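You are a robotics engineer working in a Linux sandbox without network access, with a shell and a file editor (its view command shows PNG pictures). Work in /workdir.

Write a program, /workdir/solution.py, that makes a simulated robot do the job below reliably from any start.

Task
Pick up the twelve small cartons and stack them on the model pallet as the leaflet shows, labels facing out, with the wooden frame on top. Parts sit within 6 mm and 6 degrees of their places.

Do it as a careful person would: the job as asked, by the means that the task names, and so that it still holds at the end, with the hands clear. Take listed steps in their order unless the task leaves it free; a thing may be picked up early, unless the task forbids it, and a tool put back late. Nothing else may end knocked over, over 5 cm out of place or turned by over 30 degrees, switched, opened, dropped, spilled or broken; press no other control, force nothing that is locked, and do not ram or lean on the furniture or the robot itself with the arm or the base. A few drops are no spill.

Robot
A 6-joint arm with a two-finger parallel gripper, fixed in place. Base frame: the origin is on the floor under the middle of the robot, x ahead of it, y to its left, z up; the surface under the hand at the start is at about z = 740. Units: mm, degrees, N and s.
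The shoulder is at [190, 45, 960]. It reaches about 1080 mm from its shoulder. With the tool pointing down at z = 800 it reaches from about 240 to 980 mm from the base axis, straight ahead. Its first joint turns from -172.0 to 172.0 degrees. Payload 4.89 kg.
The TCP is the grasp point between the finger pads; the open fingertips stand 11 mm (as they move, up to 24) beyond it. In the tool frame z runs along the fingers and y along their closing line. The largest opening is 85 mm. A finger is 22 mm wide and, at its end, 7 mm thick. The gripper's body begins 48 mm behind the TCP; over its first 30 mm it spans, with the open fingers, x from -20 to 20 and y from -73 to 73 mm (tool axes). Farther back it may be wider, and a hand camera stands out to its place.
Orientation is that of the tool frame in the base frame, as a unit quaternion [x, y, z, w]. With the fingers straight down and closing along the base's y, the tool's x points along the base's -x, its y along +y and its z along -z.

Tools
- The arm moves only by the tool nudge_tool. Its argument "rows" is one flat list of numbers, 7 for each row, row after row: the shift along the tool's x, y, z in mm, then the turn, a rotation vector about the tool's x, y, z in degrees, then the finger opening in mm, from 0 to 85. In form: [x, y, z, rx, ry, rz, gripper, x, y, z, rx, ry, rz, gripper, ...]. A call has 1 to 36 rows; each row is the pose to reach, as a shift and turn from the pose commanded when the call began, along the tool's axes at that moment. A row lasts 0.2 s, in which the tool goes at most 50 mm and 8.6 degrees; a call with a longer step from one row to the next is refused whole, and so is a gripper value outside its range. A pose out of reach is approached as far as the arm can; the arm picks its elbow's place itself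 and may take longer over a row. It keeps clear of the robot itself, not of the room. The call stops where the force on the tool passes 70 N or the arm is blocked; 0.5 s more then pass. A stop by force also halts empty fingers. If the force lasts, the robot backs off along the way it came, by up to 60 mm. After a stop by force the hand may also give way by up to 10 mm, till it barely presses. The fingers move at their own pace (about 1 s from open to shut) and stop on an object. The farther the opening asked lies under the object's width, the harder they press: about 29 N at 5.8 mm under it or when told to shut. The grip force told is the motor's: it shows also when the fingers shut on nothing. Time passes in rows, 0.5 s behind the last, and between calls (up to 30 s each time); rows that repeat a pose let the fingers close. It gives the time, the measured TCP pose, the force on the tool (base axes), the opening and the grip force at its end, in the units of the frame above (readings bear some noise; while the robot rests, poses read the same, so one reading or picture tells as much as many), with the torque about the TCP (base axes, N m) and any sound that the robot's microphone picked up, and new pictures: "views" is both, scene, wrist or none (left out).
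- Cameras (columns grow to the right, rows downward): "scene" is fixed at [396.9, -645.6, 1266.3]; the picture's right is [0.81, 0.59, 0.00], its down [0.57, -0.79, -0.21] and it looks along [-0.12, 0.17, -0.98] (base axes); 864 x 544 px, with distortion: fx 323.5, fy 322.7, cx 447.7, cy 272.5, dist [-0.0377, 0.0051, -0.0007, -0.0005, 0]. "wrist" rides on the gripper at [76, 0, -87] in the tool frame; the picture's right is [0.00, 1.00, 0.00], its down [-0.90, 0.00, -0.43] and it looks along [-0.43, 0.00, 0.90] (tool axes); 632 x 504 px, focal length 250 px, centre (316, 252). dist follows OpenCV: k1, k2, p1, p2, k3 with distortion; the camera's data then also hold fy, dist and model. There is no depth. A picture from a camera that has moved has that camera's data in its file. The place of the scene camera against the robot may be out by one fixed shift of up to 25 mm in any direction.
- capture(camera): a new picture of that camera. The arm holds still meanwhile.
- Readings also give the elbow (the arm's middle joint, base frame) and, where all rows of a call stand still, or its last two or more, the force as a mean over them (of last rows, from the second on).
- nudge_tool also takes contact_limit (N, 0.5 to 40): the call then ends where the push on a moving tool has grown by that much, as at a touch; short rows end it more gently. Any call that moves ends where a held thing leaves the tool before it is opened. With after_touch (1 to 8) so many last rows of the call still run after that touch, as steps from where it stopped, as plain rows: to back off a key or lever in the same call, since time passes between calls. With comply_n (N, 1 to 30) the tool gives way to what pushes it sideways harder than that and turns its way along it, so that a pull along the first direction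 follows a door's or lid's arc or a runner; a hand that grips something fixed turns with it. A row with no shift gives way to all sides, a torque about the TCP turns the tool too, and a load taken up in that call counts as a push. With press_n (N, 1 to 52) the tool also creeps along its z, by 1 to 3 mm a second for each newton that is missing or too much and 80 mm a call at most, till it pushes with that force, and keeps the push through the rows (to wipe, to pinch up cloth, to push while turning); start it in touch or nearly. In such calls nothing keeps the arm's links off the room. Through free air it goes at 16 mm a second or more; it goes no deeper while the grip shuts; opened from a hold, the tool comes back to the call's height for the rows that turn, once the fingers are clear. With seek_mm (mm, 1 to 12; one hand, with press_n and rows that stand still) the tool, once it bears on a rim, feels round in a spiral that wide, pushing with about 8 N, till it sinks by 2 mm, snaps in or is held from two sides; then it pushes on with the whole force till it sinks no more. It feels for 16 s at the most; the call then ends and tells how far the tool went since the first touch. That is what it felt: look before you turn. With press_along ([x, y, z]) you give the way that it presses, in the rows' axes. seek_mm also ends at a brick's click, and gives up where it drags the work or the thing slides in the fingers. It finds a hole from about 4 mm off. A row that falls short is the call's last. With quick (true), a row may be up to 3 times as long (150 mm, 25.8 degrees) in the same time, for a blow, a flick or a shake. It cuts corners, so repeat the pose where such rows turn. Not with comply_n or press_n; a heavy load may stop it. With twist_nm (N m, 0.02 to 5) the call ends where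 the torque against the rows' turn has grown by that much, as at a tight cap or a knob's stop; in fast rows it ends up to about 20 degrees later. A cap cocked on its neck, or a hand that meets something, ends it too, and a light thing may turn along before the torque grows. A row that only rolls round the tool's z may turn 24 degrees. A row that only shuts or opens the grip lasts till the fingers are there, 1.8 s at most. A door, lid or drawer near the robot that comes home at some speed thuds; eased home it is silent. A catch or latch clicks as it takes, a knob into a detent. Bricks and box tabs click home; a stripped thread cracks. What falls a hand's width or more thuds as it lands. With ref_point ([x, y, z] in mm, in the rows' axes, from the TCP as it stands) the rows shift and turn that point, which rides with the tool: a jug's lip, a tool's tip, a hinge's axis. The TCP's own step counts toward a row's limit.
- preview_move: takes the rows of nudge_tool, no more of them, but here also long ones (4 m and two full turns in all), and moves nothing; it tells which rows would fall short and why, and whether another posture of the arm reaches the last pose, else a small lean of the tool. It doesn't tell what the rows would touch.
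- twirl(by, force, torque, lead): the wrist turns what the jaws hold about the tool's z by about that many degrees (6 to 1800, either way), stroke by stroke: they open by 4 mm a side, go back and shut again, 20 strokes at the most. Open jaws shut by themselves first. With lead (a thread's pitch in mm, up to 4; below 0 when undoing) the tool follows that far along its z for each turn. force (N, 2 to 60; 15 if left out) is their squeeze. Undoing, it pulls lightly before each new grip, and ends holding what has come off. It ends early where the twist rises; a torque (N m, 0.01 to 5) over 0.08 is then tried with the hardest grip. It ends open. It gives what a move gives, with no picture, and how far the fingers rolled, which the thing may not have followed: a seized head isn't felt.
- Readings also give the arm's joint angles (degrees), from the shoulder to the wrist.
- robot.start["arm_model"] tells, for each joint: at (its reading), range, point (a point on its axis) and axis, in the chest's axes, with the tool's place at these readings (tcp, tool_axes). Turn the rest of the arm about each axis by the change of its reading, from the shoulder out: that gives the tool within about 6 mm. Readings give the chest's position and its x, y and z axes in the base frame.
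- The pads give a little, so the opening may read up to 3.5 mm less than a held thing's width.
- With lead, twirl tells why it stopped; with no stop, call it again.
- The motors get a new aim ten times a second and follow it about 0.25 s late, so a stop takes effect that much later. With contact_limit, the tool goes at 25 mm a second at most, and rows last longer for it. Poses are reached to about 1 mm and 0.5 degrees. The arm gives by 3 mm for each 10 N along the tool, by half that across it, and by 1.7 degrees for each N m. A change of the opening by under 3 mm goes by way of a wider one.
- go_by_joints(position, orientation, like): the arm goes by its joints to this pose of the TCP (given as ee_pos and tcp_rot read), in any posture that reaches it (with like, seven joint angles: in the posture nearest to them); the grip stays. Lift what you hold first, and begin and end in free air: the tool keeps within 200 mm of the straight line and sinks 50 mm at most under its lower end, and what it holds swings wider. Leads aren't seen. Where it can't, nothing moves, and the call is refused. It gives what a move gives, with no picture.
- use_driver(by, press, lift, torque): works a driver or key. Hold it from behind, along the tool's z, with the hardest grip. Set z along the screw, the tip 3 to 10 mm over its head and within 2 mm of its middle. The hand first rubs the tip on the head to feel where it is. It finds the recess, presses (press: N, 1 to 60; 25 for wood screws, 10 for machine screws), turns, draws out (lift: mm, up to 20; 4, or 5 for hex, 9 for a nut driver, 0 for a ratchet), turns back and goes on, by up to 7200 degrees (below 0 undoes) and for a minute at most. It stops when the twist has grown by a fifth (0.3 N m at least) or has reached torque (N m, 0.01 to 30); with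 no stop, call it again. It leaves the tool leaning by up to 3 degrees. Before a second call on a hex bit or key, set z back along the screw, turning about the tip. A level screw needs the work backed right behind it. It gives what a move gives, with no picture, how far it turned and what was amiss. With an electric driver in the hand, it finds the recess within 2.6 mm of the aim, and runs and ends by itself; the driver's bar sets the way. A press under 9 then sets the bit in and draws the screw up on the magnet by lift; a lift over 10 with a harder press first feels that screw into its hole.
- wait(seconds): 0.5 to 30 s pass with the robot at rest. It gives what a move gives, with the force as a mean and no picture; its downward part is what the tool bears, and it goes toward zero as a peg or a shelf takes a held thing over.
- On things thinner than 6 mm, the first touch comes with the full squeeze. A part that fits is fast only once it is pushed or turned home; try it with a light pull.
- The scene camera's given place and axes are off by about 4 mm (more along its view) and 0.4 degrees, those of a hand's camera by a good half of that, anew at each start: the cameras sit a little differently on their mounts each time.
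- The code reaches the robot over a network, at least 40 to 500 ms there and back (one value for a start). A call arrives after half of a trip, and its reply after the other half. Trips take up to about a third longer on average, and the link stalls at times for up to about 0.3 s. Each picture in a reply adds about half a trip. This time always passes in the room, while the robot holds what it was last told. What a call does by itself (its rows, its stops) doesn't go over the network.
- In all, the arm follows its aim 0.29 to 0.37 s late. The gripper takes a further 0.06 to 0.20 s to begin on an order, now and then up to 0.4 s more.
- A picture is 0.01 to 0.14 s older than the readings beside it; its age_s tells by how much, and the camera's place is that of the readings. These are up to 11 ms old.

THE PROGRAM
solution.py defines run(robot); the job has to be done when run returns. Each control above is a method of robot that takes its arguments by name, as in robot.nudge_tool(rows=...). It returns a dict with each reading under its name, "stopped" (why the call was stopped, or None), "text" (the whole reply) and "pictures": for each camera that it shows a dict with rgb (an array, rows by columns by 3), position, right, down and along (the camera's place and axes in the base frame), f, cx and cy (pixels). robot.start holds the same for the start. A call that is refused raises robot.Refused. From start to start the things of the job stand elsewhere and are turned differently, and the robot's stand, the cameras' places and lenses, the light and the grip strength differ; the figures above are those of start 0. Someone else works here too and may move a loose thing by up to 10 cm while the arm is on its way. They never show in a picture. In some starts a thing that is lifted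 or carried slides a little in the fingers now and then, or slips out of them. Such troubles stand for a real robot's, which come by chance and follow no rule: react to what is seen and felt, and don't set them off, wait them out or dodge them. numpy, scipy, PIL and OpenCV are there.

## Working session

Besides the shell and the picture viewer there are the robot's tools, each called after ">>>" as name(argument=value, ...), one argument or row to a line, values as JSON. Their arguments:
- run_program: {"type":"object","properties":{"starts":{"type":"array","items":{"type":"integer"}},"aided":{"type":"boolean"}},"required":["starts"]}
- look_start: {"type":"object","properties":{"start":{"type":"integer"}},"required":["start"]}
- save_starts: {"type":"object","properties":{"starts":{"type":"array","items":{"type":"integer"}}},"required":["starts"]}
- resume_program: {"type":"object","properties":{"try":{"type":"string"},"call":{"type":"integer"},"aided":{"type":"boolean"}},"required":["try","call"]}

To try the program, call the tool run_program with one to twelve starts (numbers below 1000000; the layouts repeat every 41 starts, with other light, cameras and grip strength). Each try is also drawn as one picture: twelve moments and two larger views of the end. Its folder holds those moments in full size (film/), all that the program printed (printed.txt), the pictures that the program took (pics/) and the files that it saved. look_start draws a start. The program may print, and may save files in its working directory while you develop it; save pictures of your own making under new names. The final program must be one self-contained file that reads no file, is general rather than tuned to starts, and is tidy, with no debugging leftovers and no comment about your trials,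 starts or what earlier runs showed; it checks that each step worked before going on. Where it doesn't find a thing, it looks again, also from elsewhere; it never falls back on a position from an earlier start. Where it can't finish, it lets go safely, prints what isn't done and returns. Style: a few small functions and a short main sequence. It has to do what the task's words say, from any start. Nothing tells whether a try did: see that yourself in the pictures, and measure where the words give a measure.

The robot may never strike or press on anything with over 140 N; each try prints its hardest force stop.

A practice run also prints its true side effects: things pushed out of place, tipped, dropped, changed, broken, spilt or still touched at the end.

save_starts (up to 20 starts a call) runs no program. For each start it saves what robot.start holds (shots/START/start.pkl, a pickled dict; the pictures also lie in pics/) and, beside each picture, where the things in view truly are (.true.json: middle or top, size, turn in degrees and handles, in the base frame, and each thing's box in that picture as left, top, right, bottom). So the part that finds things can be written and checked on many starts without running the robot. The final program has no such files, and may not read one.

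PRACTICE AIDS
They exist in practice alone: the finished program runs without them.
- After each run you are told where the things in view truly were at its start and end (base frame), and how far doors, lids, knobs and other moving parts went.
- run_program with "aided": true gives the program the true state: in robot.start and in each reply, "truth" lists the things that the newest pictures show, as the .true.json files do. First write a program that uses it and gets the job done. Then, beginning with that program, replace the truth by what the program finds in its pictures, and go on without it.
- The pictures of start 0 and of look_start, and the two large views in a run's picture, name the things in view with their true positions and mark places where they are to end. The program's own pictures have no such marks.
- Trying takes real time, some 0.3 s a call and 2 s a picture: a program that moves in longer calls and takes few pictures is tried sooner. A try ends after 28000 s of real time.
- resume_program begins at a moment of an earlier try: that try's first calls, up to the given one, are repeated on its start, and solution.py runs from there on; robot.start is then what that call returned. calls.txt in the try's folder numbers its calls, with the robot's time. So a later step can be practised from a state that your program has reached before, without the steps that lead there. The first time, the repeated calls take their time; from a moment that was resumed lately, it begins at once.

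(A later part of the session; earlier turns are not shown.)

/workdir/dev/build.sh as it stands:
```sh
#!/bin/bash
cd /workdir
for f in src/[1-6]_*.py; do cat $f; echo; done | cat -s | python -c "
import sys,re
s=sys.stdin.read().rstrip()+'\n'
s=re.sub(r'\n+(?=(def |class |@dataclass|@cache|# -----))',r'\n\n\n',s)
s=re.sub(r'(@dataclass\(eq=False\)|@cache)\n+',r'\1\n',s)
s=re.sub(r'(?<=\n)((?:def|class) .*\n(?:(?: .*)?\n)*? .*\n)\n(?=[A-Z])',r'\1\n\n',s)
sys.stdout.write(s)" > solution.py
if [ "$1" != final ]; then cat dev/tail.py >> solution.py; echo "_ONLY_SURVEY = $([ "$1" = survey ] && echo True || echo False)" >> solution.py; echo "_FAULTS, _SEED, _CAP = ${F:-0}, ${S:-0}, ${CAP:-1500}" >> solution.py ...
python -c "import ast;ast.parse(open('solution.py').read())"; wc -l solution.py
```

```bash
cd /workdir; cat src/1_*.py src/2_*.py
```

```text
"""Stack twelve cartons on the model pallet as a pinwheel load and lay the frame on top.

Things are found by fitting their edges to pictures of the wrist camera, which is first
calibrated on the pallet. Every move is planned from the latest poses and checked by sight
and touch. Units are mm, degrees and N. A tool pose is [x, y, z, yaw, pitch]: the yaw is that of
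the camera's side, and the pitch swings the fingertips toward that side.
"""
from collections import namedtuple
from contextlib import suppress
from copy import copy
from dataclasses import dataclass, replace
from functools import cache
from itertools import chain, combinations, dropwhile, islice, pairwise, product, tee

import cv2
import numpy as np
from scipy.spatial.transform import Rotation

X, Y, Z = np.eye(3)
TABLE_GUESS = 740.0
WARM, YELLOW, BRIGHT = range(3)          # the channels in which edges are sought


# ---------------------------------------------------------------- shapes and places

def spin(vector):
    """The rotation matrix of a rotation vector."""
    return cv2.Rodrigues(np.radians(np.array(vector, float)))[0]


def wrap(angle):
    return (angle + 180) % 360 - 180


def bearing(vector):
    return np.degrees(np.arctan2(vector[1], vector[0]))


def norm(vector):
    return np.linalg.norm(vector, axis=-1)


EDGE = [(name, np.float32, 3) for name in ("point", "run", "out", "face", "other_face")]
EDGE += [("channel", int), ("contrast", np.float32), ("rim", bool)]


def edge(start, end, out, faces, channel, contrast, spacing=5, rim=False):
    """Samples of a line across which the channel falls by the contrast, going outward.

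    They show where just one of its faces is turned to the camera. A rim shows only against the table."""
    start, run = np.array(start, float), np.subtract(end, start)
    count = max(round(norm(run) / spacing), 1)
    return [(start + run * (i + 0.5) / count, run / norm(run), out, *[*faces, 0][:2], channel, contrast, rim)
            for i in range(count)]


def outline(half, contrast, hole=False):
    """The rims of a block, or those of an upright hole through it."""
    edges = []
    for (a, b), sign_a, sign_b in product(combinations(np.eye(3), 2), (-1, 1), (-1, 1)):
        middle, run = (sign_a * a + sign_b * b) * half, np.cross(a, b) * half
        faces = [sign_a * a * (-1 if hole else 1), sign_b * b]
        if b[2] or not hole:
            edges += edge(middle - run, middle + run, sum(faces), faces, WARM, contrast, 8, rim=True)
    return edges


class Shape:
    """Blocks (lowest and highest corner) that fill a thing, and the edges that show of it."""

    def __init__(self, name, blocks, edges=(), spacing=10):
        self.name = name
        low, high = np.array(blocks, float).transpose(1, 0, 2)
        self.middles, self.halves = (low + high) / 2, abs(high - low) / 2
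        self.half = abs(np.array(blocks)).max((0, 1))
        self.edges = np.array(list(edges), EDGE).view(np.recarray)
        skin = []
        for middle, half in zip(self.middles, self.halves):
            grid = np.array(list(product(*[np.linspace(-1, 1, int(2 * h / spacing) + 2) for h in half])))
            skin += [middle, middle + half * grid[abs(grid).max(1) == 1]]
        self.skin = np.vstack(skin)


def carton_shape():
    """The label is on the -y side; its yellow head folds onto the top, beside the tape. The bottom has a dark seam."""
    edges = outline([49, 24.4, 19.2], 0.2)
    edges += edge([-20, -10.8, 21], [20, -10.8, 21], Y, [Z], YELLOW, 0.18, 3)
    edges += edge([-20, -25.4, 20.6], [20, -25.4, 20.6], Z - Y, [Z, -Y], YELLOW, 0.18, 3)
    edges += edge([-20, -25, 11], [20, -25, 11], -Z, [-Y], YELLOW, 0.18)
    for side in (-1, 1):
        edges += edge([20.2 * side, -25, 21], [20.2 * side, -11, 21], side * X, [Z], YELLOW, 0.18, 2)
        edges += edge([20.2 * side, -25, 11], [20.2 * side, -25, 20], side * X, [-Y], YELLOW, 0.18, 3)
        edges += edge([50 * side, -6, 7], [50 * side, 6, 7], -Z, [side * X + 0.15 * Z], BRIGHT, 0.17, 1.5)
        edges += edge([-45, 1.5 * side, -21], [45, 1.5 * side, -21], -side * Y, [-0.42 * Z], BRIGHT, 0.4)
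    for start, end, y in ((-47, 47, 7.8), (-47, -23, -7.8), (23, 47, -7.8)):
        edges += edge([start, y, 21.3], [end, y, 21.3], Y * np.sign(y), [Z], BRIGHT, 0.17)
    return Shape("carton", [([-50, -25, -21], [50, 25, 21])], edges)


def frame_shape():
    bars = [(spin(Z * yaw) @ [-76, -76, -8], spin(Z * yaw) @ [52, -52, 8]) for yaw in range(0, 360, 90)]
    return Shape("frame", bars, outline([76, 76, 8], 0.18) + outline([52, 52, 8], 0.18, hole=True))


def pallet_shape():
    """The origin is the middle of the deck. Its five boards show against the orange holder below."""
    edges, holder = [], np.array([104.7, 94.7, 0])
    for sign in (-1, 1):
        for out, run in ((sign * X, Y), (sign * Y, X)):
            middle = out * holder - 24.5 * Z
            edges += edge(middle - run * holder, middle + run * holder, out, [(out + Z) * 0.7], WARM, 0.5, 20)
        edges += edge([-78, 80.4 * sign, 0], [78, 80.4 * sign, 0], sign * Y, [sign * Y, sign * Y + 0.35 * Z], WARM, -0.35)
        for y in np.linspace(-67, 67, 5):
            edges += edge([80.3 * sign, y - 11, 0], [80.3 * sign, y + 11, 0], sign * X, [sign * X, sign * X + 0.7 * Z],
                          WARM, -0.35)
            if y * sign < 60:
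                edges += edge([-55, y + 13.2 * sign, 0], [55, y + 13.2 * sign, 0], sign * Y, [Z, sign * Y], BRIGHT, 0.5, 8)
    return Shape("pallet", [([-80, -80, -27], [80, 80, 0]), ([-104, -94, -27], [104, 94, -14])], edges, 40)


def leaflet_shape():
    """The origin is the middle of the foot of its stand; y runs up the leaning sheet."""
    edges = edge([-210, 6, 1], [210, 6, 1], -Y, [Z], BRIGHT, 0.35, 14)
    for sign in (-1, 1):
        edges += edge([210 * sign, 6, 1], [210 * sign, 110, 1], sign * X, [Z], BRIGHT, 0.35, 3.5)
    return Shape("leaflet", [([-210, 0, -30], [210, 305, 0]), ([-210, 60, -150], [210, 200, 0])], edges, 60)


def fingertip(opening):
    """How far the fingertips stand beyond the TCP; the linkage swings them out as they shut."""
    return np.sqrt(57.5 ** 2 - (opening / 2 - 5.5) ** 2) - 33


@cache
def hand_shape(opening):
    y, tip = opening / 2, fingertip(opening)
    blocks = [([-20, -73, -95], [20, 73, -48]), ([-57, -40, -135], [40, 40, -83]), ([55, -16, -120], [101, 16, -83])]
    for side in (-1, 1):
        blocks += [([-11, side * y, tip - 38], [11, side * (y + 14), tip]),
                   ([-20, side * y, -48], [20, side * (y + 34), tip - 38])]
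    return Shape("hand", blocks, spacing=13)


CARTON, FRAME, PALLET, LEAFLET = carton_shape(), frame_shape(), pallet_shape(), leaflet_shape()
DECK_HEIGHT = 27
LEAFLET_SLOPE = 60


@dataclass(eq=False)
class Thing:
    """A shape at a place."""
    shape: Shape
    at: np.ndarray
    axes: np.ndarray
    grain: float = np.inf                # the size of a pixel in the picture that showed it there
    doubted: bool = False                # whether a later picture failed to show it there

    def world(self, points):
        return self.at + np.asarray(points) @ self.axes.T

    def moved(self, shift, turn=(0, 0, 0)):
        return replace(self, at=self.at + shift, axes=spin(turn) @ self.axes)

    def seen_from(self, other):
        return replace(self, at=(self.at - other.at) @ other.axes, axes=other.axes.T @ self.axes)

    def riding_on(self, other):
        return replace(self, at=other.world(self.at), axes=other.axes @ self.axes)

    @property
    def skin(self):
        return self.world(self.shape.skin)


def offset(thing, other):
    """How far two poses of a thing lie apart, and by how many degrees; the frame fits any way round."""
    turn = thing.axes.T @ other.axes
    if thing.shape is FRAME:
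        cosine = abs(turn).max(1).sum()
    else:
        cosine = np.trace(turn)
    return norm(thing.at - other.at), np.degrees(np.arccos(np.clip((cosine - 1) / 2, -1, 1)))


def blocks_of(things):
    """Middles, axes and half sizes of all blocks of these things."""
    return (np.vstack([t.world(t.shape.middles) for t in things]),
            np.array([t.axes for t in things for _ in t.shape.halves]),
            np.vstack([t.shape.halves for t in things]))


def gaps(points, things):
    """The room between each point and the nearest thing; negative where the point is inside one."""
    middle = points.mean(0)
    spread = norm(points - middle).max()
    things = [t for t in things if norm(t.at - middle) < spread + norm(t.shape.half) + 90]
    if not things:
        return np.full(len(points), np.inf)
    middles, axes, halves = blocks_of(things)
    beyond = abs((points - middles[:, None]) @ axes) - halves[:, None]
    return (norm(np.maximum(beyond, 0)) + np.minimum(beyond.max(-1), 0)).min(0)


def gap(points, things):
    return gaps(points, things).min()

# ---------------------------------------------------------------- seeing

Sighting = namedtuple("Sighting", "thing match shown support")
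FAR = 9999
FLAT, FREE = np.array([1, 1, 0, 0, 0, 1]), np.ones(6)       # which of three shifts and three turns a fit may use


class View:
    """A picture as three channels that shade hardly changes, with its camera and the hand before it."""

    def __init__(self, picture, hand=None):
        rgb = np.ascontiguousarray(picture["rgb"], np.float32)
        self.focal = np.array([picture["f"], picture.get("fy", picture["f"])], float)
        self.centre = np.array([picture["cx"], picture["cy"]], float) - 0.5
        if picture.get("dist") is not None:
            lens = np.vstack([np.c_[np.diag(self.focal), self.centre], Z])
            rgb = cv2.undistort(rgb, lens, np.array(picture["dist"], float))
        red, green, blue = cv2.split(cv2.GaussianBlur(rgb, (0, 0), 0.7))
        total = red + green + blue + 30
        warm = (red - blue) / total
        warm -= np.percentile(warm, 20)
        self.channels = np.vstack([warm, (2 * green - red - blue) / total, np.log(green + 10)])
        self.size = np.array(green.shape[::-1])
        self.given = (np.array(picture["position"], float),
                      np.array([picture["right"], picture["down"], picture["along"]], float))
        self.hand = [hand] if hand else []
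        self.adjust(np.zeros(6))

    def adjust(self, mount):
        """Correct the camera's given place by a shift and a turn in its own axes."""
        position, axes = self.given
        self.position, self.axes = position + mount[:3] @ axes, spin(mount[3:]) @ axes
        return self

    def pixels(self, points):
        local = (points - self.position) @ self.axes.T
        return local[..., :2] / np.maximum(local[..., 2:], 1) * self.focal + self.centre

    def holds(self, points):
        pixels = self.pixels(points)
        return ((pixels > 3) & (pixels < self.size - 4)).all(-1)

    def pixel_size(self, point):
        return norm(point - self.position) / self.focal[0]

    def grain(self, point):
        """The length of a pixel on a level surface at the point; a flat view counts for nothing."""
        steepness = (self.position - point)[2] / norm(self.position - point)
        return self.pixel_size(point) / steepness if steepness > 0.5 else np.inf

    def read(self, columns, rows, channel):
        rows = np.clip(rows, 0, self.size[1] - 1) + np.float32(channel * self.size[1])
        return cv2.remap(self.channels, np.float32(columns), np.float32(rows), cv2.INTER_LINEAR,
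                         borderMode=cv2.BORDER_REPLICATE)

    def warm(self, points):
        """Whether the points show browner than the table does."""
        return self.read(*self.pixels(points).T[:, :, None], WARM)[:, 0] > 0.09 if len(points) else np.zeros(0, bool)

    def on_cardboard(self, points):
        """Whether brown shows at the points or, as around a label, on both sides of them."""
        spokes = [0] + [25 * axes[:, 0] for axes in headings(180, 30)]
        return np.any([self.warm(points + spoke) & self.warm(points - spoke) for spoke in spokes], axis=0)

    def first_hit(self, points, things):
        """Where the sight line to each point first meets a thing, as a share of the way to the point."""
        if not things:
            return np.full(len(points), np.inf)
        middles, axes, halves = blocks_of(things)
        start, run = (self.position - middles[:, None]) @ axes, (points - self.position) @ axes + 1e-9
        sides = np.stack([(-halves[:, None] - start) / run, (halves[:, None] - start) / run])
        enter, leave = sides.min(0).max(-1), sides.max(0).min(-1)
        return np.where((enter < leave) & (enter > 0), enter, np.inf).min(0)

    def depths(self, things):
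        """A picture of how far ahead of the camera the things are; they are drawn a little large."""
        pixels = np.stack(np.meshgrid(*[np.arange(2, size, 4) for size in self.size]), -1)
        rays = np.dstack([(pixels - self.centre) / self.focal, np.ones(pixels.shape[:2])]) @ self.axes
        coarse = np.float32([np.minimum(self.first_hit(self.position + row, things + self.hand), FAR) for row in rays])
        return cv2.erode(cv2.resize(coarse, tuple(self.size), interpolation=cv2.INTER_NEAREST), np.ones((5, 5)))


def turned_toward(edges, camera):
    """Which edge samples show from one or more places of the camera, given in the thing's own frame."""
    facing, other_facing = (camera @ face.T - (edges.point * face).sum(1) for face in (edges.face, edges.other_face))
    return np.where(edges.other_face.any(1), facing * other_facing < 0, facing > 0.3 * norm(camera)[..., None])


def shown_edges(view, thing, others):
    """The edge samples that the view should show, and their share of those turned toward it."""
    edges = thing.shape.edges
    points = thing.world(edges.point)
    turned = turned_toward(edges, (view.position - thing.at) @ thing.axes)
    hit = view.first_hit(points, others)
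    backed = edges.rim & np.isfinite(hit)
    blended = edges.rim & ~backed & view.warm(thing.world(edges.point + 3 * view.pixel_size(thing.at) * edges.out))
    hidden = (view.first_hit(points, view.hand) < 0.99) | (hit < 1 - 6 / norm(view.position - points))
    shown = turned & view.holds(points) & ~hidden & ~blended
    return edges[shown & ~backed], shown.sum() / max(turned.sum(), 1)


def find_edges(view, thing, edges, reach):
    """Search across each edge sample; gives the pixels found, the normals there and how sure each is."""
    pixels, ahead, outside = (view.pixels(thing.world(edges.point + step)) for step in (0, edges.run, edges.out))
    normals = (ahead - pixels)[:, ::-1] * [1, -1]
    normals *= (np.sign((normals * (outside - pixels)).sum(1)) / (norm(normals) + 1e-9))[:, None]
    reach = max(reach / view.pixel_size(thing.at), 2.5)
    steps = np.arange(-np.ceil(reach) - 3, np.ceil(reach) + 3.1, 0.5)
    line = pixels[:, None] + normals[:, None] * steps[:, None]
    profile = view.read(line[..., 0], line[..., 1], edges.channel[:, None])
    fall, steps = (profile[:, :-6] - profile[:, 6:]) / edges.contrast[:, None], steps[3:-3]
    best = 3 + (np.minimum(fall, 1.5) * (1 - 0.4 * abs(steps) / reach))[:, 3:-3].argmax(1)
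    rows, around = np.arange(len(edges))[:, None], best[:, None] + np.arange(-3, 4)
    peak = fall[rows, around].max(1)
    weight = np.maximum(fall[rows, around] - 0.6 * peak[:, None], 1e-9)
    shift = (steps[around] * weight).sum(1) / weight.sum(1)
    return pixels + normals * shift[:, None], normals, np.clip(4 * peak - 1, 0, 1)


def misfit(view, thing, edges, found):
    """How far each found edge lies off the thing's own, in pixels or, close by, in mm; rounded rims count less."""
    pixels, normals, _ = found
    miss = ((view.pixels(thing.world(edges.point)) - pixels) * normals).sum(1)
    return miss * np.where(edges.rim, 0.5, 1) * min(view.pixel_size(thing.at), 1)


def solve(residuals, weights, spread, scale):
    """A robust least-squares step; spread says how far each unknown may be expected to go."""
    free = np.diag(spread * 1.0)[spread > 0]
    base = residuals(0 * free[0])
    slope = np.array([(residuals(step * 0.01) - base) / 0.01 for step in free])
    x = np.zeros(len(free))
    for width in scale * np.array([4, 2, 1, 1, 1]):
        pull = slope * weights / (1 + ((base + x @ slope) / width) ** 2)
        x = np.linalg.solve(pull @ slope.T + np.eye(len(x)), -pull @ base)
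    return x @ free


def fit(thing, views, others, free=FLAT, axes=np.eye(3), reaches=(8, 5, 3, 2)):
    """Draw a pose onto the edges in the views. The sighting tells what share of its edges were met."""
    for reach in (*reaches, 0):
        shown = [(view, *shown_edges(view, thing, others)) for view in views]
        seen = [(view, edges, find_edges(view, thing, edges, reach)) for view, edges, _ in shown if len(edges)]
        if sum(len(edges) for _, edges, _ in seen) < 15:
            return Sighting(thing, 0, 0, 0)
        sure = np.concatenate([found[2] for _, _, found in seen])

        def residuals(x):
            trial = thing.moved(axes @ x[:3], axes @ x[3:])
            return np.concatenate([misfit(view, trial, edges, found) for view, edges, found in seen])

        if reach:
            x = solve(residuals, sure, 5 * free, max(reach / 4, 0.6))
            thing = thing.moved(axes @ x[:3], axes @ x[3:])
    met = sure * (abs(residuals(np.zeros(6))) < 1.1)
    channels = np.concatenate([edges.channel for _, edges, _ in seen])
    weakest = min(met[channels == c].mean() for c in range(3) if (channels == c).sum() >= 5)
    grain = min(view.grain(thing.at) for view, _, _ in seen)
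    return Sighting(replace(thing, grain=grain), (met.mean() + weakest) / 2, max(share for _, _, share in shown),
                    (3 * met - 2).sum())


def strongest(sightings):
    return max(sightings, key=lambda sighting: sighting.support)


def rate(shape, view, depths, places, axes, probe=5):
    """For each place, how many edge samples of the shape the view shows, leaving out what known things explain."""
    edges, middles = shape.edges[::2], np.float32((places - view.position) @ view.axes.T)
    sides = []
    for step in (probe, -probe):
        arms = np.float32((edges.point + step * edges.out) @ (view.axes @ axes).T)
        depth = np.maximum(middles[:, 2:] + arms[:, 2], 1)
        pixels = [(middles[:, i:i + 1] + arms[:, i]) / depth * float(view.focal[i]) + float(view.centre[i]) for i in (0, 1)]
        sides.append(view.read(*pixels, edges.channel))
    shown = cv2.remap(depths, *pixels, cv2.INTER_NEAREST) > np.where(edges.rim, np.float32(FAR - 1), depth + 15)
    shown &= turned_toward(edges, np.float32((view.position - places) @ axes))
    return (shown * np.clip((sides[1] - sides[0]) / edges.contrast, -1, 1)).sum(1)


def sweep(shape, views, known, places, attitudes):
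    """The poses among these places and attitudes whose edges best suit the views, best first."""
    scores = np.zeros((len(attitudes), len(places)))
    for view in views:
        inside = view.holds(places)
        if inside.any():
            depths = view.depths(known)
            scores[:, inside] += [rate(shape, view, depths, places[inside], axes) for axes in attitudes]
    best, attitude = scores.max(0), scores.argmax(0)
    while best.max(initial=0) > 0.06 * len(shape.edges):
        i = best.argmax()
        yield Thing(shape, places[i], attitudes[attitude[i]])
        best[norm(places - places[i]) < 25] = 0


def places_around(middle, radius, z, spacing=8):
    steps = np.arange(-radius, radius + 1, spacing)
    places = np.array(np.meshgrid(middle[0] + steps, middle[1] + steps, [z])).reshape(3, -1).T
    return places[norm(places[:, :2] - middle[:2]) <= radius]


def headings(span, step, axes=np.eye(3)):
    return [spin(Z * yaw) @ axes for yaw in np.arange(0, span, step)]


def calibrate(pallet, views, others):
    """Fit the pallet's pose and the error of the camera's mount together to views from all sides."""
    mount = np.zeros(6)
    for reach in (7, 5, 3, 2, 2):
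        edges = [shown_edges(view.adjust(mount), pallet, others)[0] for view in views]
        seen = [(view, own, find_edges(view, pallet, own, reach)) for view, own in zip(views, edges) if len(own)]
        sure = np.concatenate([found[2] for _, _, found in seen])

        def residuals(x):
            trial = pallet.moved(x[:3], x[3:6])
            return np.concatenate([misfit(view.adjust(mount + x[6:]), trial, own, found) for view, own, found in seen])

        x = solve(residuals, sure, np.array([9, 9, 9, 0, 0, 5, 3, 3, 3, 0.5, 0.5, 0.5]), max(reach / 4, 0.5))
        pallet, mount = pallet.moved(x[:3], x[3:6]), mount + x[6:]
    return pallet, mount, np.mean(sure * (abs(residuals(np.zeros(12))) < 1.1))
```

```bash
cd /workdir; cat src/3_*.py src/4_*.py
```

```text
# ---------------------------------------------------------------- moving

SHOULDER = np.array([60, 0, 960])        # where the axes of the first two joints cross


class Setback(Exception):
    """A step went otherwise than planned."""


def tool_axes(pose):
    return spin(Z * pose[3]) @ np.diag([1, -1, -1]) @ spin(Y * pose[4])


def hand_at(pose, opening=0):
    return Thing(hand_shape(round(opening)), pose[:3], tool_axes(pose))


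def posture(pose):
    """The angles of the first and the last joint at a pose, and the line from the wrist to the shoulder."""
    axes = tool_axes(pose)
    wrist = pose[:3] - 242 * axes[:, 2]
    first = bearing(wrist - SHOULDER) - np.degrees(np.arcsin(134 / max(norm((wrist - SHOULDER)[:2]), 134)))
    side = spin(Z * first) @ Y
    link = np.cross(axes[:, 2], side) / norm(np.cross(axes[:, 2], side))
    joint = wrist - 100 * link
    return first, bearing(link @ axes * [-1, 1, 0]), [wrist, joint, joint - 134 * side, SHOULDER]


def in_reach(pose, spare=0):
    """The robot's own column bounds the first joint on one side."""
    first, last, line = posture(pose)
    return min(first + 107, 92 - first, 171 - abs(last), 290 - abs(norm(line[2] - SHOULDER) - 518.5)) > spare


def tool_pose(at, axes):
    """The pose of these tool axes, its yaw counted so that no turn takes the last joint past its stop."""
    pose = np.array([*at, bearing(axes[:, 1]) + 90, np.degrees(np.arctan2(axes[2, 0], -axes[2, 2]))])
    first, last, _ = posture(pose)
    pose[3] += 360 * round((first + 180 - last - pose[3]) / 360)
    return pose


def aimed(at, yaw, pitch=0):
    return tool_pose(at, tool_axes([*at, yaw, pitch]))


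def shifted(pose, shift):
    return pose + [*shift, 0, 0]


def above(pose, height):
    """The pose straight above another, as far up as is in reach."""
    poses = [shifted(pose, Z * h) for h in np.linspace(height, 10, 10)]
    return next(filter(in_reach, poses), poses[-1])


def steps(corners, step=45):
    """The poses, one for each row, of a path through the corners."""
    path = []
    for start, end in pairwise(corners):
        count = int(max(norm((end - start)[:3]) / step, norm((end - start)[3:]) / 7.5)) + 1
        path += list(np.linspace(start, end, count + 1)[1:])
    return path


class Arm:
    def __init__(self, robot):
        self.robot, self.reading, self.opening = robot, robot.start, 85

    @property
    def hand(self):
        return Thing(hand_shape(round(self.reading["opening"])), np.array(self.reading["ee_pos"], float),
                     Rotation.from_quat(self.reading["tcp_rot"]).as_matrix())

    @property
    def pose(self):
        return tool_pose(self.hand.at, self.hand.axes)

    def send(self, rows, **options):
        self.reading = self.robot.nudge_tool(rows=[float(x) for row in rows for x in (*row, self.opening)], **options)
        stopped = self.reading["stopped"]
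        if stopped and ("contact_limit" not in options or "left the tool" in stopped):
            raise Setback(stopped)
        return bool(stopped)

    def move(self, *corners, step=45, **options):
        """Go through these poses. Tells whether a touch ended the move."""
        path = steps([self.pose, *corners, corners[-1]], step)
        while path:
            hand, yaw = self.hand, self.pose[3]
            count = next((i for i, pose in enumerate(path[:36]) if abs(pose[3] - yaw) > 160), 36)
            part, path = [hand_at(pose).seen_from(hand) for pose in path[:count]], path[count:]
            if self.send([[*p.at, *Rotation.from_matrix(p.axes).as_rotvec(degrees=True)] for p in part], **options):
                return True
            if np.any(np.array(offset(self.hand, part[-1].riding_on(hand))) > [15, 4]):
                raise Setback("the arm fell short")
        return False

    def grip(self, opening):
        """Set the fingers; gives the opening that they reached."""
        self.opening = min(opening, 85)
        self.send(np.zeros((1, 6)))
        return self.reading["opening"]

    def rise(self, height):
        self.move(above(self.pose, height))

    def view(self):
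        return View(self.robot.capture(camera="wrist")["pictures"]["wrist"], self.hand)

# ---------------------------------------------------------------- knowing the table

WANTED = {PALLET: 1, FRAME: 1, CARTON: 12}
CLEAR, SURE, DOUBTFUL = 0.78, 0.62, 0.4  # matches that admit a new thing, confirm a pose and rule it out


def attitudes(shape, step):
    """The ways in which a thing may stand on the table."""
    if shape is LEAFLET:
        return headings(360, step / 3, spin(X * LEAFLET_SLOPE))
    return headings({CARTON: 360, FRAME: 90, PALLET: 180}[shape], step)


class Cell:
    """The arm and what is known of the things around it."""

    def __init__(self, robot):
        self.arm = Arm(robot)
        self.things = []
        self.held = None                 # the thing in the hand, in the tool's frame
        self.table, self.mount = TABLE_GUESS, np.zeros(6)
        self.homes = []                  # places on the table where cartons have stood
        self.failures = []               # tool poses at which a grip or a push went wrong
        self.clues = []                  # where to look first for what is missing

    def all(self, shape):
        return [thing for thing in self.things if thing.shape is shape]

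    def others(self, thing):
        return [other for other in self.things if other is not thing]

    def around(self, thing):
        """The other things, less the doubted ones whose place this one takes."""
        return [other for other in self.others(thing) if not other.doubted or gap(thing.skin, [other]) > -10]

    def certain(self):
        """The things that are not in doubt; what carries another is taken to be there."""
        return [thing for thing in self.things if not thing.doubted or self.buried(thing)]

    def supposing(self, thing, moved):
        cell = copy(self)
        cell.things = self.others(thing) + [moved]
        return cell

    def missing(self):
        shapes = [thing.shape for thing in (*self.certain(), self.held) if thing]
        return [shape for shape, count in WANTED.items() if shapes.count(shape) < count]

    def buried(self, thing):
        return gap(thing.moved(15 * Z).skin, self.others(thing)) < -6

    def top(self):
        """The height of the highest thing that has to do with the load."""
        return max([self.table] + [thing.skin[:, 2].max() for thing in self.things if thing.shape is not LEAFLET])

    def standing(self, shape):
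        """The height of a thing's origin when it stands on the table."""
        return self.table + (0 if shape is LEAFLET else shape.half[2])

    def look(self):
        """Take a picture; follow the known things in it, and add those that are new."""
        view = self.arm.view().adjust(self.mount)
        if self.held:
            self.follow_held(view)
            return view
        for thing in self.all(CARTON) + self.all(FRAME) + self.all(LEAFLET):
            self.follow(thing, view)
        for shape in (PALLET, CARTON, FRAME, LEAFLET):
            if shape is CARTON or shape in self.missing() or not self.all(shape):
                self.discover(shape, view)
        return view

    def follow(self, thing, view):
        """Correct the pose of a thing that lies open to the view, or come to doubt it."""
        if view.grain(thing.at) > 3 or self.buried(thing):
            return
        found, match, shown, _ = fit(thing, [view], self.others(thing))
        if shown > 0.6 and match > (CLEAR if thing.doubted else SURE):
            thing.doubted = False
            if found.grain < 0.85 * thing.grain or max(offset(thing, found)) > 3 * found.grain:
                thing.at, thing.axes, thing.grain = found.at, found.axes, found.grain
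        elif shown > 0.6 and match < DOUBTFUL and thing.shape is not LEAFLET:
            thing.doubted = True
            self.clues.append(thing.at)

    def follow_held(self, view):
        """Find how the thing has slid and swung between the pads."""
        hand, free = self.arm.hand, np.array([1, 1, 1, self.held.shape is FRAME, 1, 0])
        best = fit(self.held.riding_on(hand), [view], self.things, free, hand.axes)
        if best.match < CLEAR:
            slips = [hand.moved(hand.axes @ [x, 0, z], hand.axes[:, 1] * swing)
                     for x, z, swing in product((0, -10, 10), (0, 12, 24), range(-60, 61, 15))]
            other = strongest(fit(self.held.riding_on(slip), [view], self.things, free, hand.axes) for slip in slips)
            best = other if other.support > max(best.support, 10) + 15 else best
        if best.support > 10:
            self.held = best.thing.seen_from(hand)
        self.held.doubted = best.support <= 10

    def discover(self, shape, view):
        """Add the things of this shape that stand upright on the table."""
        z = self.standing(shape)
        places = places_around(view.position, 1.7 * (view.position[2] - z), z)
        places = places[view.holds(places)]
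        places = places[(view.first_hit(places, self.certain() + view.hand) > 1)
                        & (view.warm(places) | (shape in (FRAME, LEAFLET)))]
        for guess in islice(sweep(shape, [view], self.certain(), places, attitudes(shape, 12)), 25 if shape is CARTON else 3):
            starts = [guess, guess.moved(0, Z * 180)] if shape is CARTON else [guess]
            sighting = strongest(fit(start, [view], self.around(start)) for start in starts)
            if sighting.match > CLEAR and sighting.shown > 0.6:
                self.admit(sighting.thing)

    def rummage(self, shape, views, middle):
        """Add a thing that has fallen near a place: it may lie on any side, on others, and askew."""
        heights = np.arange(self.standing(shape), self.top() + 50, 10)
        places = np.vstack([places_around(middle, 170, z, 9) for z in heights])
        room = np.minimum(gaps(places, self.certain()), places[:, 2] - self.table)
        places = places[(room > shape.half[2] - 8) & (room < 58)]
        for view in views * (shape is CARTON):
            places = places[view.on_cardboard(places) | ~view.holds(places) | (view.first_hit(places, view.hand) < 1)]
        sides = [np.eye(3)] + [spin(turn) for turn in (90 * X, -90 * X, 180 * X, 90 * Y, -90 * Y) if shape is CARTON]
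        leans = [spin(turn) for turn in (0 * X, 22 * X, -22 * X, 22 * Y, -22 * Y)]
        lies = [axes @ lean @ side for axes in attitudes(shape, 15) for lean in leans for side in sides]
        guesses = islice(sweep(shape, views, self.certain(), places, lies), 8)
        sightings = [self.best_twin(self.best_twin(guess, views).thing, views) for guess in guesses]
        sightings.sort(key=lambda sighting: -sighting.support)
        return any(self.admit(sighting.thing) for sighting in sightings if sighting.support > 45)

    def best_twin(self, thing, views):
        """The best fit among the poses that share nearly the same outline."""
        turns = product(range(0, 360, 90), (0, 180)) if thing.shape is CARTON else [(0, 0)]
        twins = [replace(thing, axes=thing.axes @ spin(X * roll) @ spin(Z * flip)) for roll, flip in turns]
        return strongest(fit(twin, views, self.around(twin), FREE, reaches=(10, 8, 6, 4, 3, 2)) for twin in twins)

    def admit(self, thing):
        """Add a thing if it stands in no other's place."""
        wanted = thing.shape is CARTON or all(other.doubted for other in self.all(thing.shape))
        if wanted and gap(thing.skin, self.certain()) > -10:
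            self.things = self.around(thing) + [thing]
        return thing in self.things

    def clearance(self, pose, opening, held=None, besides=None):
        """The least room around the arm, the hand and what it holds; none where the pose is out of reach."""
        if not in_reach(pose):
            return -np.inf
        hand, things = hand_at(pose, opening), self.others(besides)
        points = np.vstack([hand.skin, held.riding_on(hand).skin]) if held else hand.skin
        links = np.vstack([np.linspace(a, b, 12) for a, b in pairwise(posture(pose)[2])])
        return min(gap(points, things), points[:, 2].min() - self.table + 3, gap(links, things) - 60)

    def route(self, end):
        """The corners of the lowest free way to a pose, with room for a held thing to slide down in the fingers."""
        start, opening = self.arm.pose, max(self.arm.opening, self.arm.reading["opening"])
        margins = {held: min([15] + [self.clearance(pose, opening, held) - 2 for pose in (start, end) if in_reach(pose)])
                   for held in ([self.held, self.held.moved(40 * Z)] if self.held else [None])}
        for bend, rise, share in product((0, 0.2), range(0, 300, 20), (0, 0.3)):
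            corners = [start + share * (end - start), end - share * (end - start)]
            for corner in corners:
                corner[:2] += bend * (SHOULDER - corner[:3])[:2]
                corner[2] = max(corner[2], min(start[2], end[2]) + rise)
            path = steps([start, *corners, end], 25)
            path = dropwhile(lambda pose: not in_reach(start) and not in_reach(pose), path)
            if all(self.clearance(pose, opening, held) > margin for pose in path for held, margin in margins.items()):
                return [*corners, end]
        raise Setback("no way is free")

    def visit(self, pose):
        """Go to a pose and look; while a thing's place is unknown, feel the way there."""
        guard = {"contact_limit": 8} if self.missing() else {}
        if self.arm.move(*self.route(pose), **guard):
            raise Setback("the hand met something on its way")
        self.look()

    def glance(self, poses):
        """A view from the first of these high poses that the open hand can get to, if any."""
        self.arm.opening = 85
        for pose in poses:
            with suppress(Setback):
                if self.clearance(pose, 85) > 20:
                    self.arm.move(*self.route(pose))
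                    return self.look()
        return None


def survey(cell):
    """Look over the table from high up, outward from the middle of what is known, until all is found."""
    cell.arm.rise(max(cell.table + 350 - cell.arm.pose[2], 10))
    stations = list(product((620, 790, 440), range(-88, 89, 22)))
    while stations and (cell.missing() or not cell.all(LEAFLET)):
        middle = bearing(np.mean([thing.at for thing in cell.things] or [cell.arm.hand.at], axis=0) - SHOULDER)
        radius, angle = min(stations, key=lambda s: abs(s[1] - middle) + 20 * (s[0] != 620))
        if abs(angle - middle) > 60:
            break
        stations.remove((radius, angle))
        at = SHOULDER + spin(Z * angle) @ [radius, 0, cell.table + 350 - SHOULDER[2]]
        cell.glance([aimed(at, angle + 180)])


def views_around(cell, middle, stances):
    """Pictures of a place for each stance: a turn from the robot's side, a pitch, a step aside, a distance."""
    views = []
    for turn, pitch, aside, distance in stances:
        yaw = bearing(SHOULDER - middle) + turn
        at = middle + tool_axes([0, 0, 0, yaw, pitch]) @ [0.2 * distance - 40, aside, -distance]
        views.append(cell.glance(aimed(at + pull * (SHOULDER - at) * [1, 1, 0], yaw, pitch) for pull in (0, 0.1, 0.2, 0.3)))
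    return [view for view in views if view]


def measure_pallet(cell):
    """Find the pallet's pose, the table's height and the camera's mount from close by."""
    stances = [(0, 0, 80, 140), (-100, -25, 0, 120), (-100, 15, 0, 130), (0, 0, -80, 120), (100, 15, 0, 130),
               (100, -25, 0, 120)]
    if PALLET in cell.missing():
        raise Setback("the pallet is nowhere to be seen")
    pallet, = cell.all(PALLET)
    views = views_around(cell, pallet.at, stances)
    found, mount, match = calibrate(pallet, views, cell.others(pallet))
    if len(views) < 3 or match < DOUBTFUL:
        raise Setback("the pallet does not show clearly")
    for thing in cell.things:
        thing.at, thing.grain = thing.at + Z * (found.at[2] - DECK_HEIGHT - cell.table), np.inf
    pallet.at, pallet.axes, cell.mount, cell.table = found.at, found.axes, mount, found.at[2] - DECK_HEIGHT
    cell.homes = [carton.at for carton in cell.all(CARTON)]


def search(cell):
    """Look for what is missing from several sides around each clue, however it may lie, then all over the table."""
    clues = cell.clues[::-1] + [cell.all(PALLET)[0].world(100 * side) for side in (X, Y, -X, -Y)]
    while clues and cell.missing():
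        middle = np.array([*clues[0][:2], max(cell.table + 40, cell.top() - 80)])
        clues = [clue for clue in clues if norm((clue - middle)[:2]) > 110]
        views = views_around(cell, middle, [(0, 0, 0, 210), (-90, -10, 0, 210), (90, -10, 0, 210)])
        while views and any(cell.rummage(shape, views, middle) for shape in cell.missing()):
            continue
    if cell.missing():
        survey(cell)
```

```bash
cd /workdir; cat src/5_*.py src/6_*.py
```

```text
# ---------------------------------------------------------------- planning

HOVER, CARRY = 75, 100                   # the heights over a place from which the hand looks, empty and laden
Grip = namedtuple("Grip", "thing pose opening width held")
Push = namedtuple("Push", "thing pose opening shift")


def layers(pallet):
    """The leaflet's load: three pinwheels of four cartons, the middle one mirrored, and the frame."""
    load = [[Thing(CARTON, turn @ [26.3 * side, -51.3, 21 + 42 * level], turn) for turn in headings(360, 90)[::side]]
            for level, side in enumerate((-1, 1, -1))]
    load.append([Thing(FRAME, Z * (3 * 42 + 8), np.eye(3))])
    return [[place.riding_on(pallet) for place in layer] for layer in load]


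def sits(thing, place):
    distance, angle = offset(thing, place)
    return thing.shape is place.shape and distance < 3.3 and angle < 3.5


def upright(thing):
    return thing.axes[2, 2] > 0.98


def settled(cell, thing):
    return upright(thing) and thing.at[2] < cell.standing(thing.shape) + 8


def pending(cell):
    """The open places of the lowest unfinished layer, and the things that are not yet part of the load."""
    pallet, = cell.all(PALLET)
    loose = sorted(cell.all(CARTON) + cell.all(FRAME), key=lambda thing: norm((thing.at - pallet.at)[:2]))
    for layer in layers(pallet):
        places = [place for place in layer if not any(sits(thing, place) for thing in loose)]
        loose = [thing for thing in loose if not any(sits(thing, place) for place in layer)]
        if places:
            return places, loose
    return [], loose


def vacant(cell, thing, places):
    return [place for place in places if place.shape is thing.shape and gap(place.skin, cell.others(thing)) > -4]


def spots(cell, thing):
    """Free places on the table for a thing, side by side: upright first, then on end, whence it can be righted."""
    others = cell.others(thing)
    homes = sorted(cell.homes, key=lambda home: norm(home - thing.at) - 3 * min(gap(home[None], others), 140))
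    for up in (Z, X, -X, Y, -Y, -Z) if thing.shape is CARTON else (Z,):
        side = Rotation.align_vectors([Z], [up])[0].as_matrix()
        places = [Thing(thing.shape, np.array([*home[:2], cell.table + abs(up) @ thing.shape.half]), axes)
                  for home in homes for axes in headings(360, 45, side)
                  if thing.axes[2] @ up < 0.98 or norm((home - thing.at)[:2]) > 60]
        yield [place for place in places if gap(place.skin, others) > 25]


def holds(shape):
    """Where the pads may take a thing: the point, their closing line and the width."""
    if shape is FRAME:
        return [(turn @ [along, -64, 0], turn @ Y, 24) for along in (0, -25, 25) for turn in headings(360, 90)]
    return [(along * X, line, width) for line, width in ((Y, 50), (Z, 42)) for along in (0, -10, 10, -20, 20, -30, 30)]


def grips(cell, thing):
    """The ways to take a thing for which there is room: upright, deep and wide open first."""
    pitches = (0, 15, -15) if upright(thing) else (0, 22, -22, 45, -45)
    backs = (20,) if thing.shape is FRAME else (13, 23)
    rooms = ((18, 6), (9, 2.5))
    for pitch, back, (spare, margin), (point, line, width) in product(pitches, backs, rooms, holds(thing.shape)):
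        line = thing.axes @ line
        if abs(line[2]) > 0.72:
            continue
        level = Rotation.align_vectors([line * [1, 1, 0]], [line])[0]
        squared = thing.moved(0, level.as_rotvec(degrees=True))
        opening = min(width + spare + 42 * abs(line[2]), 85)
        poses = [aimed(thing.world(point) - back * tool_axes([0, 0, 0, yaw, pitch])[:, 2], yaw, pitch)
                 for yaw in bearing(line) + np.array([-90, 90])]
        for pose in sorted(poses, key=lambda pose: abs(pose[3] - cell.arm.pose[3])):
            if fresh(cell, pose) and cell.clearance(pose, opening, besides=thing) > margin:
                yield Grip(thing, pose, opening, width, squared.seen_from(hand_at(pose)))


def fresh(cell, pose):
    """Whether the hand can look down on a pose, and nothing has gone wrong there yet."""
    return in_reach(shifted(pose, HOVER * Z), 3) and all(norm(pose - failure) > 15 for failure in cell.failures)


def setting(cell, held, width, place, margin, besides=None):
    """The tool pose that sets the held thing on a place, if there is one with room to open."""
    for turn in headings(360, 90) if held.shape is FRAME else [np.eye(3)]:
        axes = turn @ place.axes @ held.axes.T
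        if abs(axes[2, 1]) < 0.2 and axes[2, 2] < -0.6:
            pose = tool_pose(place.at, axes)
            pose = shifted(pose, -tool_axes(pose) @ held.at)
            if in_reach(shifted(pose, HOVER * Z), margin) and cell.clearance(pose, width + 12, besides=besides) > margin:
                return pose
    return None


def grip_for(cell, thing, places):
    """A grip in which the thing can be set on one of the places or, where it lies amiss, on the table."""
    goals = chain([vacant(cell, thing, places)], [] if settled(cell, thing) else spots(cell, thing))
    for goal, ways in zip(filter(None, goals), tee(grips(cell, thing), 7)):
        for grip, place in ((grip, place) for grip in ways for place in goal):
            if setting(cell, grip.held, grip.width, place, 3, thing) is not None:
                return grip
    return None


def push_for(cell, thing, places):
    """A way to draw a thing over the table, with the fingertips on its top, to where it can be taken."""
    others = cell.others(thing)
    ways = [(home - thing.at) * [1, 1, 0] for home in cell.homes + [cell.all(PALLET)[0].at]]
    ways.sort(key=lambda way: way @ (thing.at - SHOULDER) / (norm(way) + 1))
    for length, way in product((50, 90, 130, 170, 210), ways):
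        if norm(way) < length:
            continue
        shift = way / norm(way) * length
        early = thing.moved(shift * (1 - 25 / length))
        floor = min(10, gap(thing.skin, others) - 2)
        if any(gap(thing.moved(shift * share).skin, others) < floor for share in np.linspace(0, 1, 9)):
            continue
        if not grip_for(cell.supposing(thing, early), early, places):
            continue
        for pose in touches(cell, thing, shift):
            if fresh(cell, pose) and all(cell.clearance(shifted(pose, shift * share), 0, besides=thing) > 8
                                         for share in np.linspace(0, 1, 5)):
                return Push(thing, pose, 85, shift)
    return None


def touches(cell, thing, shift):
    """Poses in which the shut fingertips rest on a thing's top, behind its middle; the most upright first."""
    outward = (thing.at - SHOULDER) * [1, 1, 0]
    point = thing.at - 6 * shift / norm(shift)
    if thing.shape is FRAME:
        point = min((thing.world(hold[0]) for hold in holds(FRAME)[:4]), key=lambda bar: norm(bar - SHOULDER))
    top = np.array([*point[:2], thing.skin[norm((thing.skin - point)[:, :2]) < 14, 2].max()])
    for pitch, turn in product((0, -20, -30, -40, -50), (0, 45, -45, 90, -90, 135, -135)):
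        yaw = bearing(-outward) + turn
        yield aimed(top - tool_axes([0, 0, 0, yaw, pitch]) @ [11 * bool(pitch), 0, fingertip(0)], yaw, pitch)


def choose(cell, first=None):
    """The next grip or push. Things near the pallet go first, before the load stands in their way."""
    places, loose = pending(cell)
    loose.sort(key=lambda thing: thing is not first)
    loose = [thing for thing in loose if not cell.buried(thing)]
    for thing in loose:
        job = grip_for(cell, thing, places) or (None if settled(cell, thing) else push_for(cell, thing, places))
        if job:
            return job
    pushes = (push_for(cell, thing, places) for thing in loose if thing.shape is places[0].shape)
    return next(filter(None, pushes), None)

# ---------------------------------------------------------------- working

def approach(cell, job):
    """Hover over the job and look. Gives the job as it now shows, or None where things have changed."""
    cell.arm.opening = job.opening
    cell.visit(shifted(job.pose, HOVER * Z))
    again = choose(cell, first=job.thing) if job.thing in cell.certain() else None
    return again if again and again.thing is job.thing and norm(again.pose - job.pose) < 45 else None


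def pick(cell, grip):
    arm = cell.arm
    arm.opening = grip.opening
    arm.move(shifted(grip.pose, 50 * Z))
    if arm.move(grip.pose, step=5, contact_limit=8):
        if arm.pose[2] > grip.pose[2] + 4:
            raise Setback("the fingers met something on their way down")
        arm.move(shifted(arm.pose, 3 * Z))
    cell.things.remove(grip.thing)
    if not grip.width - 12 < arm.grip(0) < grip.width + (3 if upright(grip.thing) else 25):
        raise Setback(f"the fingers did not close on the {grip.thing.shape.name}")
    cell.held = grip.held.riding_on(hand_at(grip.pose)).seen_from(arm.hand)
    cell.held.at[1] = grip.held.at[1]
    arm.rise(CARRY)


def put(cell, place, planned, width):
    """Try to set the held thing down there: come down a little outside it, close in, and feel for the rest."""
    arm, pallet = cell.arm, cell.all(PALLET)[0]
    outward = pallet.axes @ (4 * np.sign(place.seen_from(pallet).at.round()) * [1, 1, 0])
    cell.visit(above(planned, CARRY))
    if arm.reading["opening"] < 10:
        raise Setback("the hand is empty")
    pose, on_load = setting(cell, cell.held, width, place, -3), place.skin[:, 2].min() > cell.table + 5
    if pose is None or norm(pose - planned) > 20 or (on_load and cell.held.doubted):
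        return False
    touched = arm.move(shifted(pose, outward + 55 * Z), shifted(pose, outward + 9 * Z), step=5, contact_limit=3)
    touched = touched or arm.move(shifted(pose, 6 * Z), shifted(pose, -9 * Z), step=1.5, contact_limit=2)
    if not touched or (on_load and arm.pose[2] > pose[2] + 5):
        arm.move(above(pose, CARRY))
        return False
    arm.grip(arm.reading["opening"] + 13)
    cell.held = None
    cell.things.append(replace(place, grain=np.inf))
    arm.rise(80)
    cell.look()
    return True


def put_down(cell):
    """Set the held thing on the load, or failing that on the table."""
    thing, width = cell.held.riding_on(cell.arm.hand), cell.arm.reading["opening"] + 1
    for places in chain([vacant(cell, thing, pending(cell)[0]) * 3], spots(cell, thing)):
        plans = ((place, setting(cell, cell.held, width, place, 0)) for place in places)
        if any(put(cell, *plan, width) for plan in islice((plan for plan in plans if plan[1] is not None), 3)):
            return
    raise Setback("no place is free")


def push(cell, job):
    arm = cell.arm
    arm.grip(0)
    arm.move(shifted(job.pose, 25 * Z))
    if not arm.move(shifted(job.pose, -8 * Z), step=3, contact_limit=3) or arm.pose[2] > job.pose[2] + 8:
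        raise Setback(f"the fingertips missed the {job.thing.shape.name}")
    cell.things.remove(job.thing)
    cell.clues.append(job.thing.at + job.shift)
    arm.move(shifted(arm.pose, job.shift), step=6.5, press_n=5, press_along=list(-arm.hand.axes[2]))
    arm.rise(HOVER)
    arm.grip(85)
    cell.look()


def let_go(cell):
    """Set down by touch whatever is still held, and bring the hand clear."""
    arm = cell.arm
    with suppress(Setback):
        if cell.held and arm.grip(0) > 10:
            arm.move(np.array([*arm.pose[:2], cell.table + 20, *arm.pose[3:]]), step=5, contact_limit=3)
    cell.held = None
    with suppress(Setback):
        arm.grip(arm.reading["opening"] + 12)
        arm.rise(HOVER)


def do(cell, plan):
    """Carry out one grip or push; after a setback the hand ends empty and clear."""
    try:
        job = approach(cell, plan)
        if isinstance(job, Grip):
            pick(cell, job)
            put_down(cell)
        elif job:
            push(cell, job)
        else:
            cell.failures.append(plan.pose)
    except (Setback, cell.arm.robot.Refused) as setback:
        print(f"Trying anew: {setback}")
        if not cell.held:
            cell.failures.append(plan.pose)
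        let_go(cell)
        cell.clues += list(np.linspace(plan.thing.at, cell.arm.hand.at, 4))


def take_stock(cell):
    """Follow up the clues. A doubted part of the load counts as there unless it has turned up elsewhere."""
    if cell.clues and cell.missing():
        search(cell)
    certain, missing, loose = cell.certain(), cell.missing(), pending(cell)[1]
    cell.things = [replace(thing, doubted=False) for thing in cell.things
                   if thing in certain or (thing.shape in missing and thing not in loose)]
    cell.clues = []


def stack(cell):
    """Work until the load is whole. Where no way on shows, look for all loose things afresh."""
    fresh_looks = 2
    for _ in range(60):
        take_stock(cell)
        places, loose = pending(cell)
        if not places:
            return
        job = choose(cell)
        if job:
            do(cell, job)
        elif fresh_looks:
            fresh_looks -= 1
            cell.things = [thing for thing in cell.things if thing not in loose]
            cell.clues, cell.failures = cell.homes + [thing.at for thing in loose], []
        else:
            raise Setback("nothing that is left can be found and taken")
    raise Setback("too many tries")


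def undone(cell):
    """What of the load is not in its place, in words."""
    places = [place for pallet in cell.all(PALLET) for layer in layers(pallet) for place in layer]
    done = [place.shape for place in places if any(sits(thing, place) for thing in cell.things)]
    return f"{WANTED[CARTON] - done.count(CARTON)} cartons" + ("" if FRAME in done else " and the frame")


def run(robot):
    cell = Cell(robot)
    try:
        survey(cell)
        measure_pallet(cell)
        stack(cell)
        cell.arm.rise(100)
        print("The twelve cartons and the frame are stacked.")
    except (Setback, robot.Refused) as setback:
        let_go(cell)
        print(f"Not stacked: {undone(cell)}, because {setback}.")
```

```bash
cd /workdir; cp -r src dev/src_v3; sed -i 's/best = other if other.support > max(best.support, 10) + 15 else best/best = other if other.support > max(best.support + 15, 35) else best/' src/4_cell.py; grep -n "best = other" src/4_cell.py; dev/build.sh; tail -3 solution.py; ls runs; cat dev/log.sh; cat dev/slips.py
```

```text
95:            best = other if other.support > max(best.support + 15, 35) else best
1196 solution.py
        pickle.dump(_LOG, open('log.pkl', 'wb'))
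_ONLY_SURVEY = False
_FAULTS, _SEED, _CAP = 0, 0, 1500
002_start1
004_start37
005_start26
006_start3
007_start0
008_start0
009_start31
009_start4
009_start8
010_start31
010_start4
010_start8
011_start0
011_start4
012_start0
012_start4
013_start18
013_start19
013_start2
013_start23
013_start28
013_start3
013_start31
013_start32
013_start33
013_start6
013_start8
013_start9
014_start1
014_start10
014_start11
014_start12
014_start5
014_start7
015_start11
015_start12
015_start13
015_start14
015_start15
015_start7
016_start14
016_start15
016_start16
016_start17
016_start20
016_start21
016_start22
016_start24
#!/bin/bash
# log.sh run from-pattern lines
awk "/$2/{f=1} f" /workdir/runs/$1/debug.txt | sed 's/the commanded pose is now the measured one//; s/the held thing left the tool;//; s/  */ /g; s/array//; s/carton/c/g' | grep -v "^Trying anew: \(fault\|stopped\)" | cut -c1-170 | head -${3:-40}
import sys,pickle,glob,numpy as np
np.set_printoptions(precision=0,suppress=True,linewidth=200)
for f in sorted(sum([glob.glob(f'/workdir/runs/{r}*/log.pkl') for r in sys.argv[1:]],[])):
    L=pickle.load(open(f,'rb'));pal=None
    for i,d in enumerate(L):
        if 'left the tool' in (d.get('stopped') or '') and 'rows' in d['args']:
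            j=max(k for k in range(i) if L[k]['tag'].endswith('pick/grip'));p=np.array(L[j]['ee_pos'])
            pal=[t[1] for t in d['state']['things'] if t[0]=='pallet'][0];known=np.array([t[1] for t in d['state']['things']])
            land=[]
            for e in L[i:i+14]:
                if e.get('cams'): land+=[x for x in e.get('truth',[]) if x['name'] in('small carton','top frame') and np.linalg.norm(known-x['centre'],axis=1).min()>7]
                if land: break
            print(f.split('/')[-2],i+1,'dt %.1f'%(d['time_s']-L[j]['time_s']),'pick',(p-pal)[:2],'stop',np.array(d['ee_pos'])-pal,[(str(np.array(x['centre'])-pal),'from pick %.0f'%np.linalg.norm((x['centre']-p)[:2]),x['tilt']) for x in land[:3]])
```

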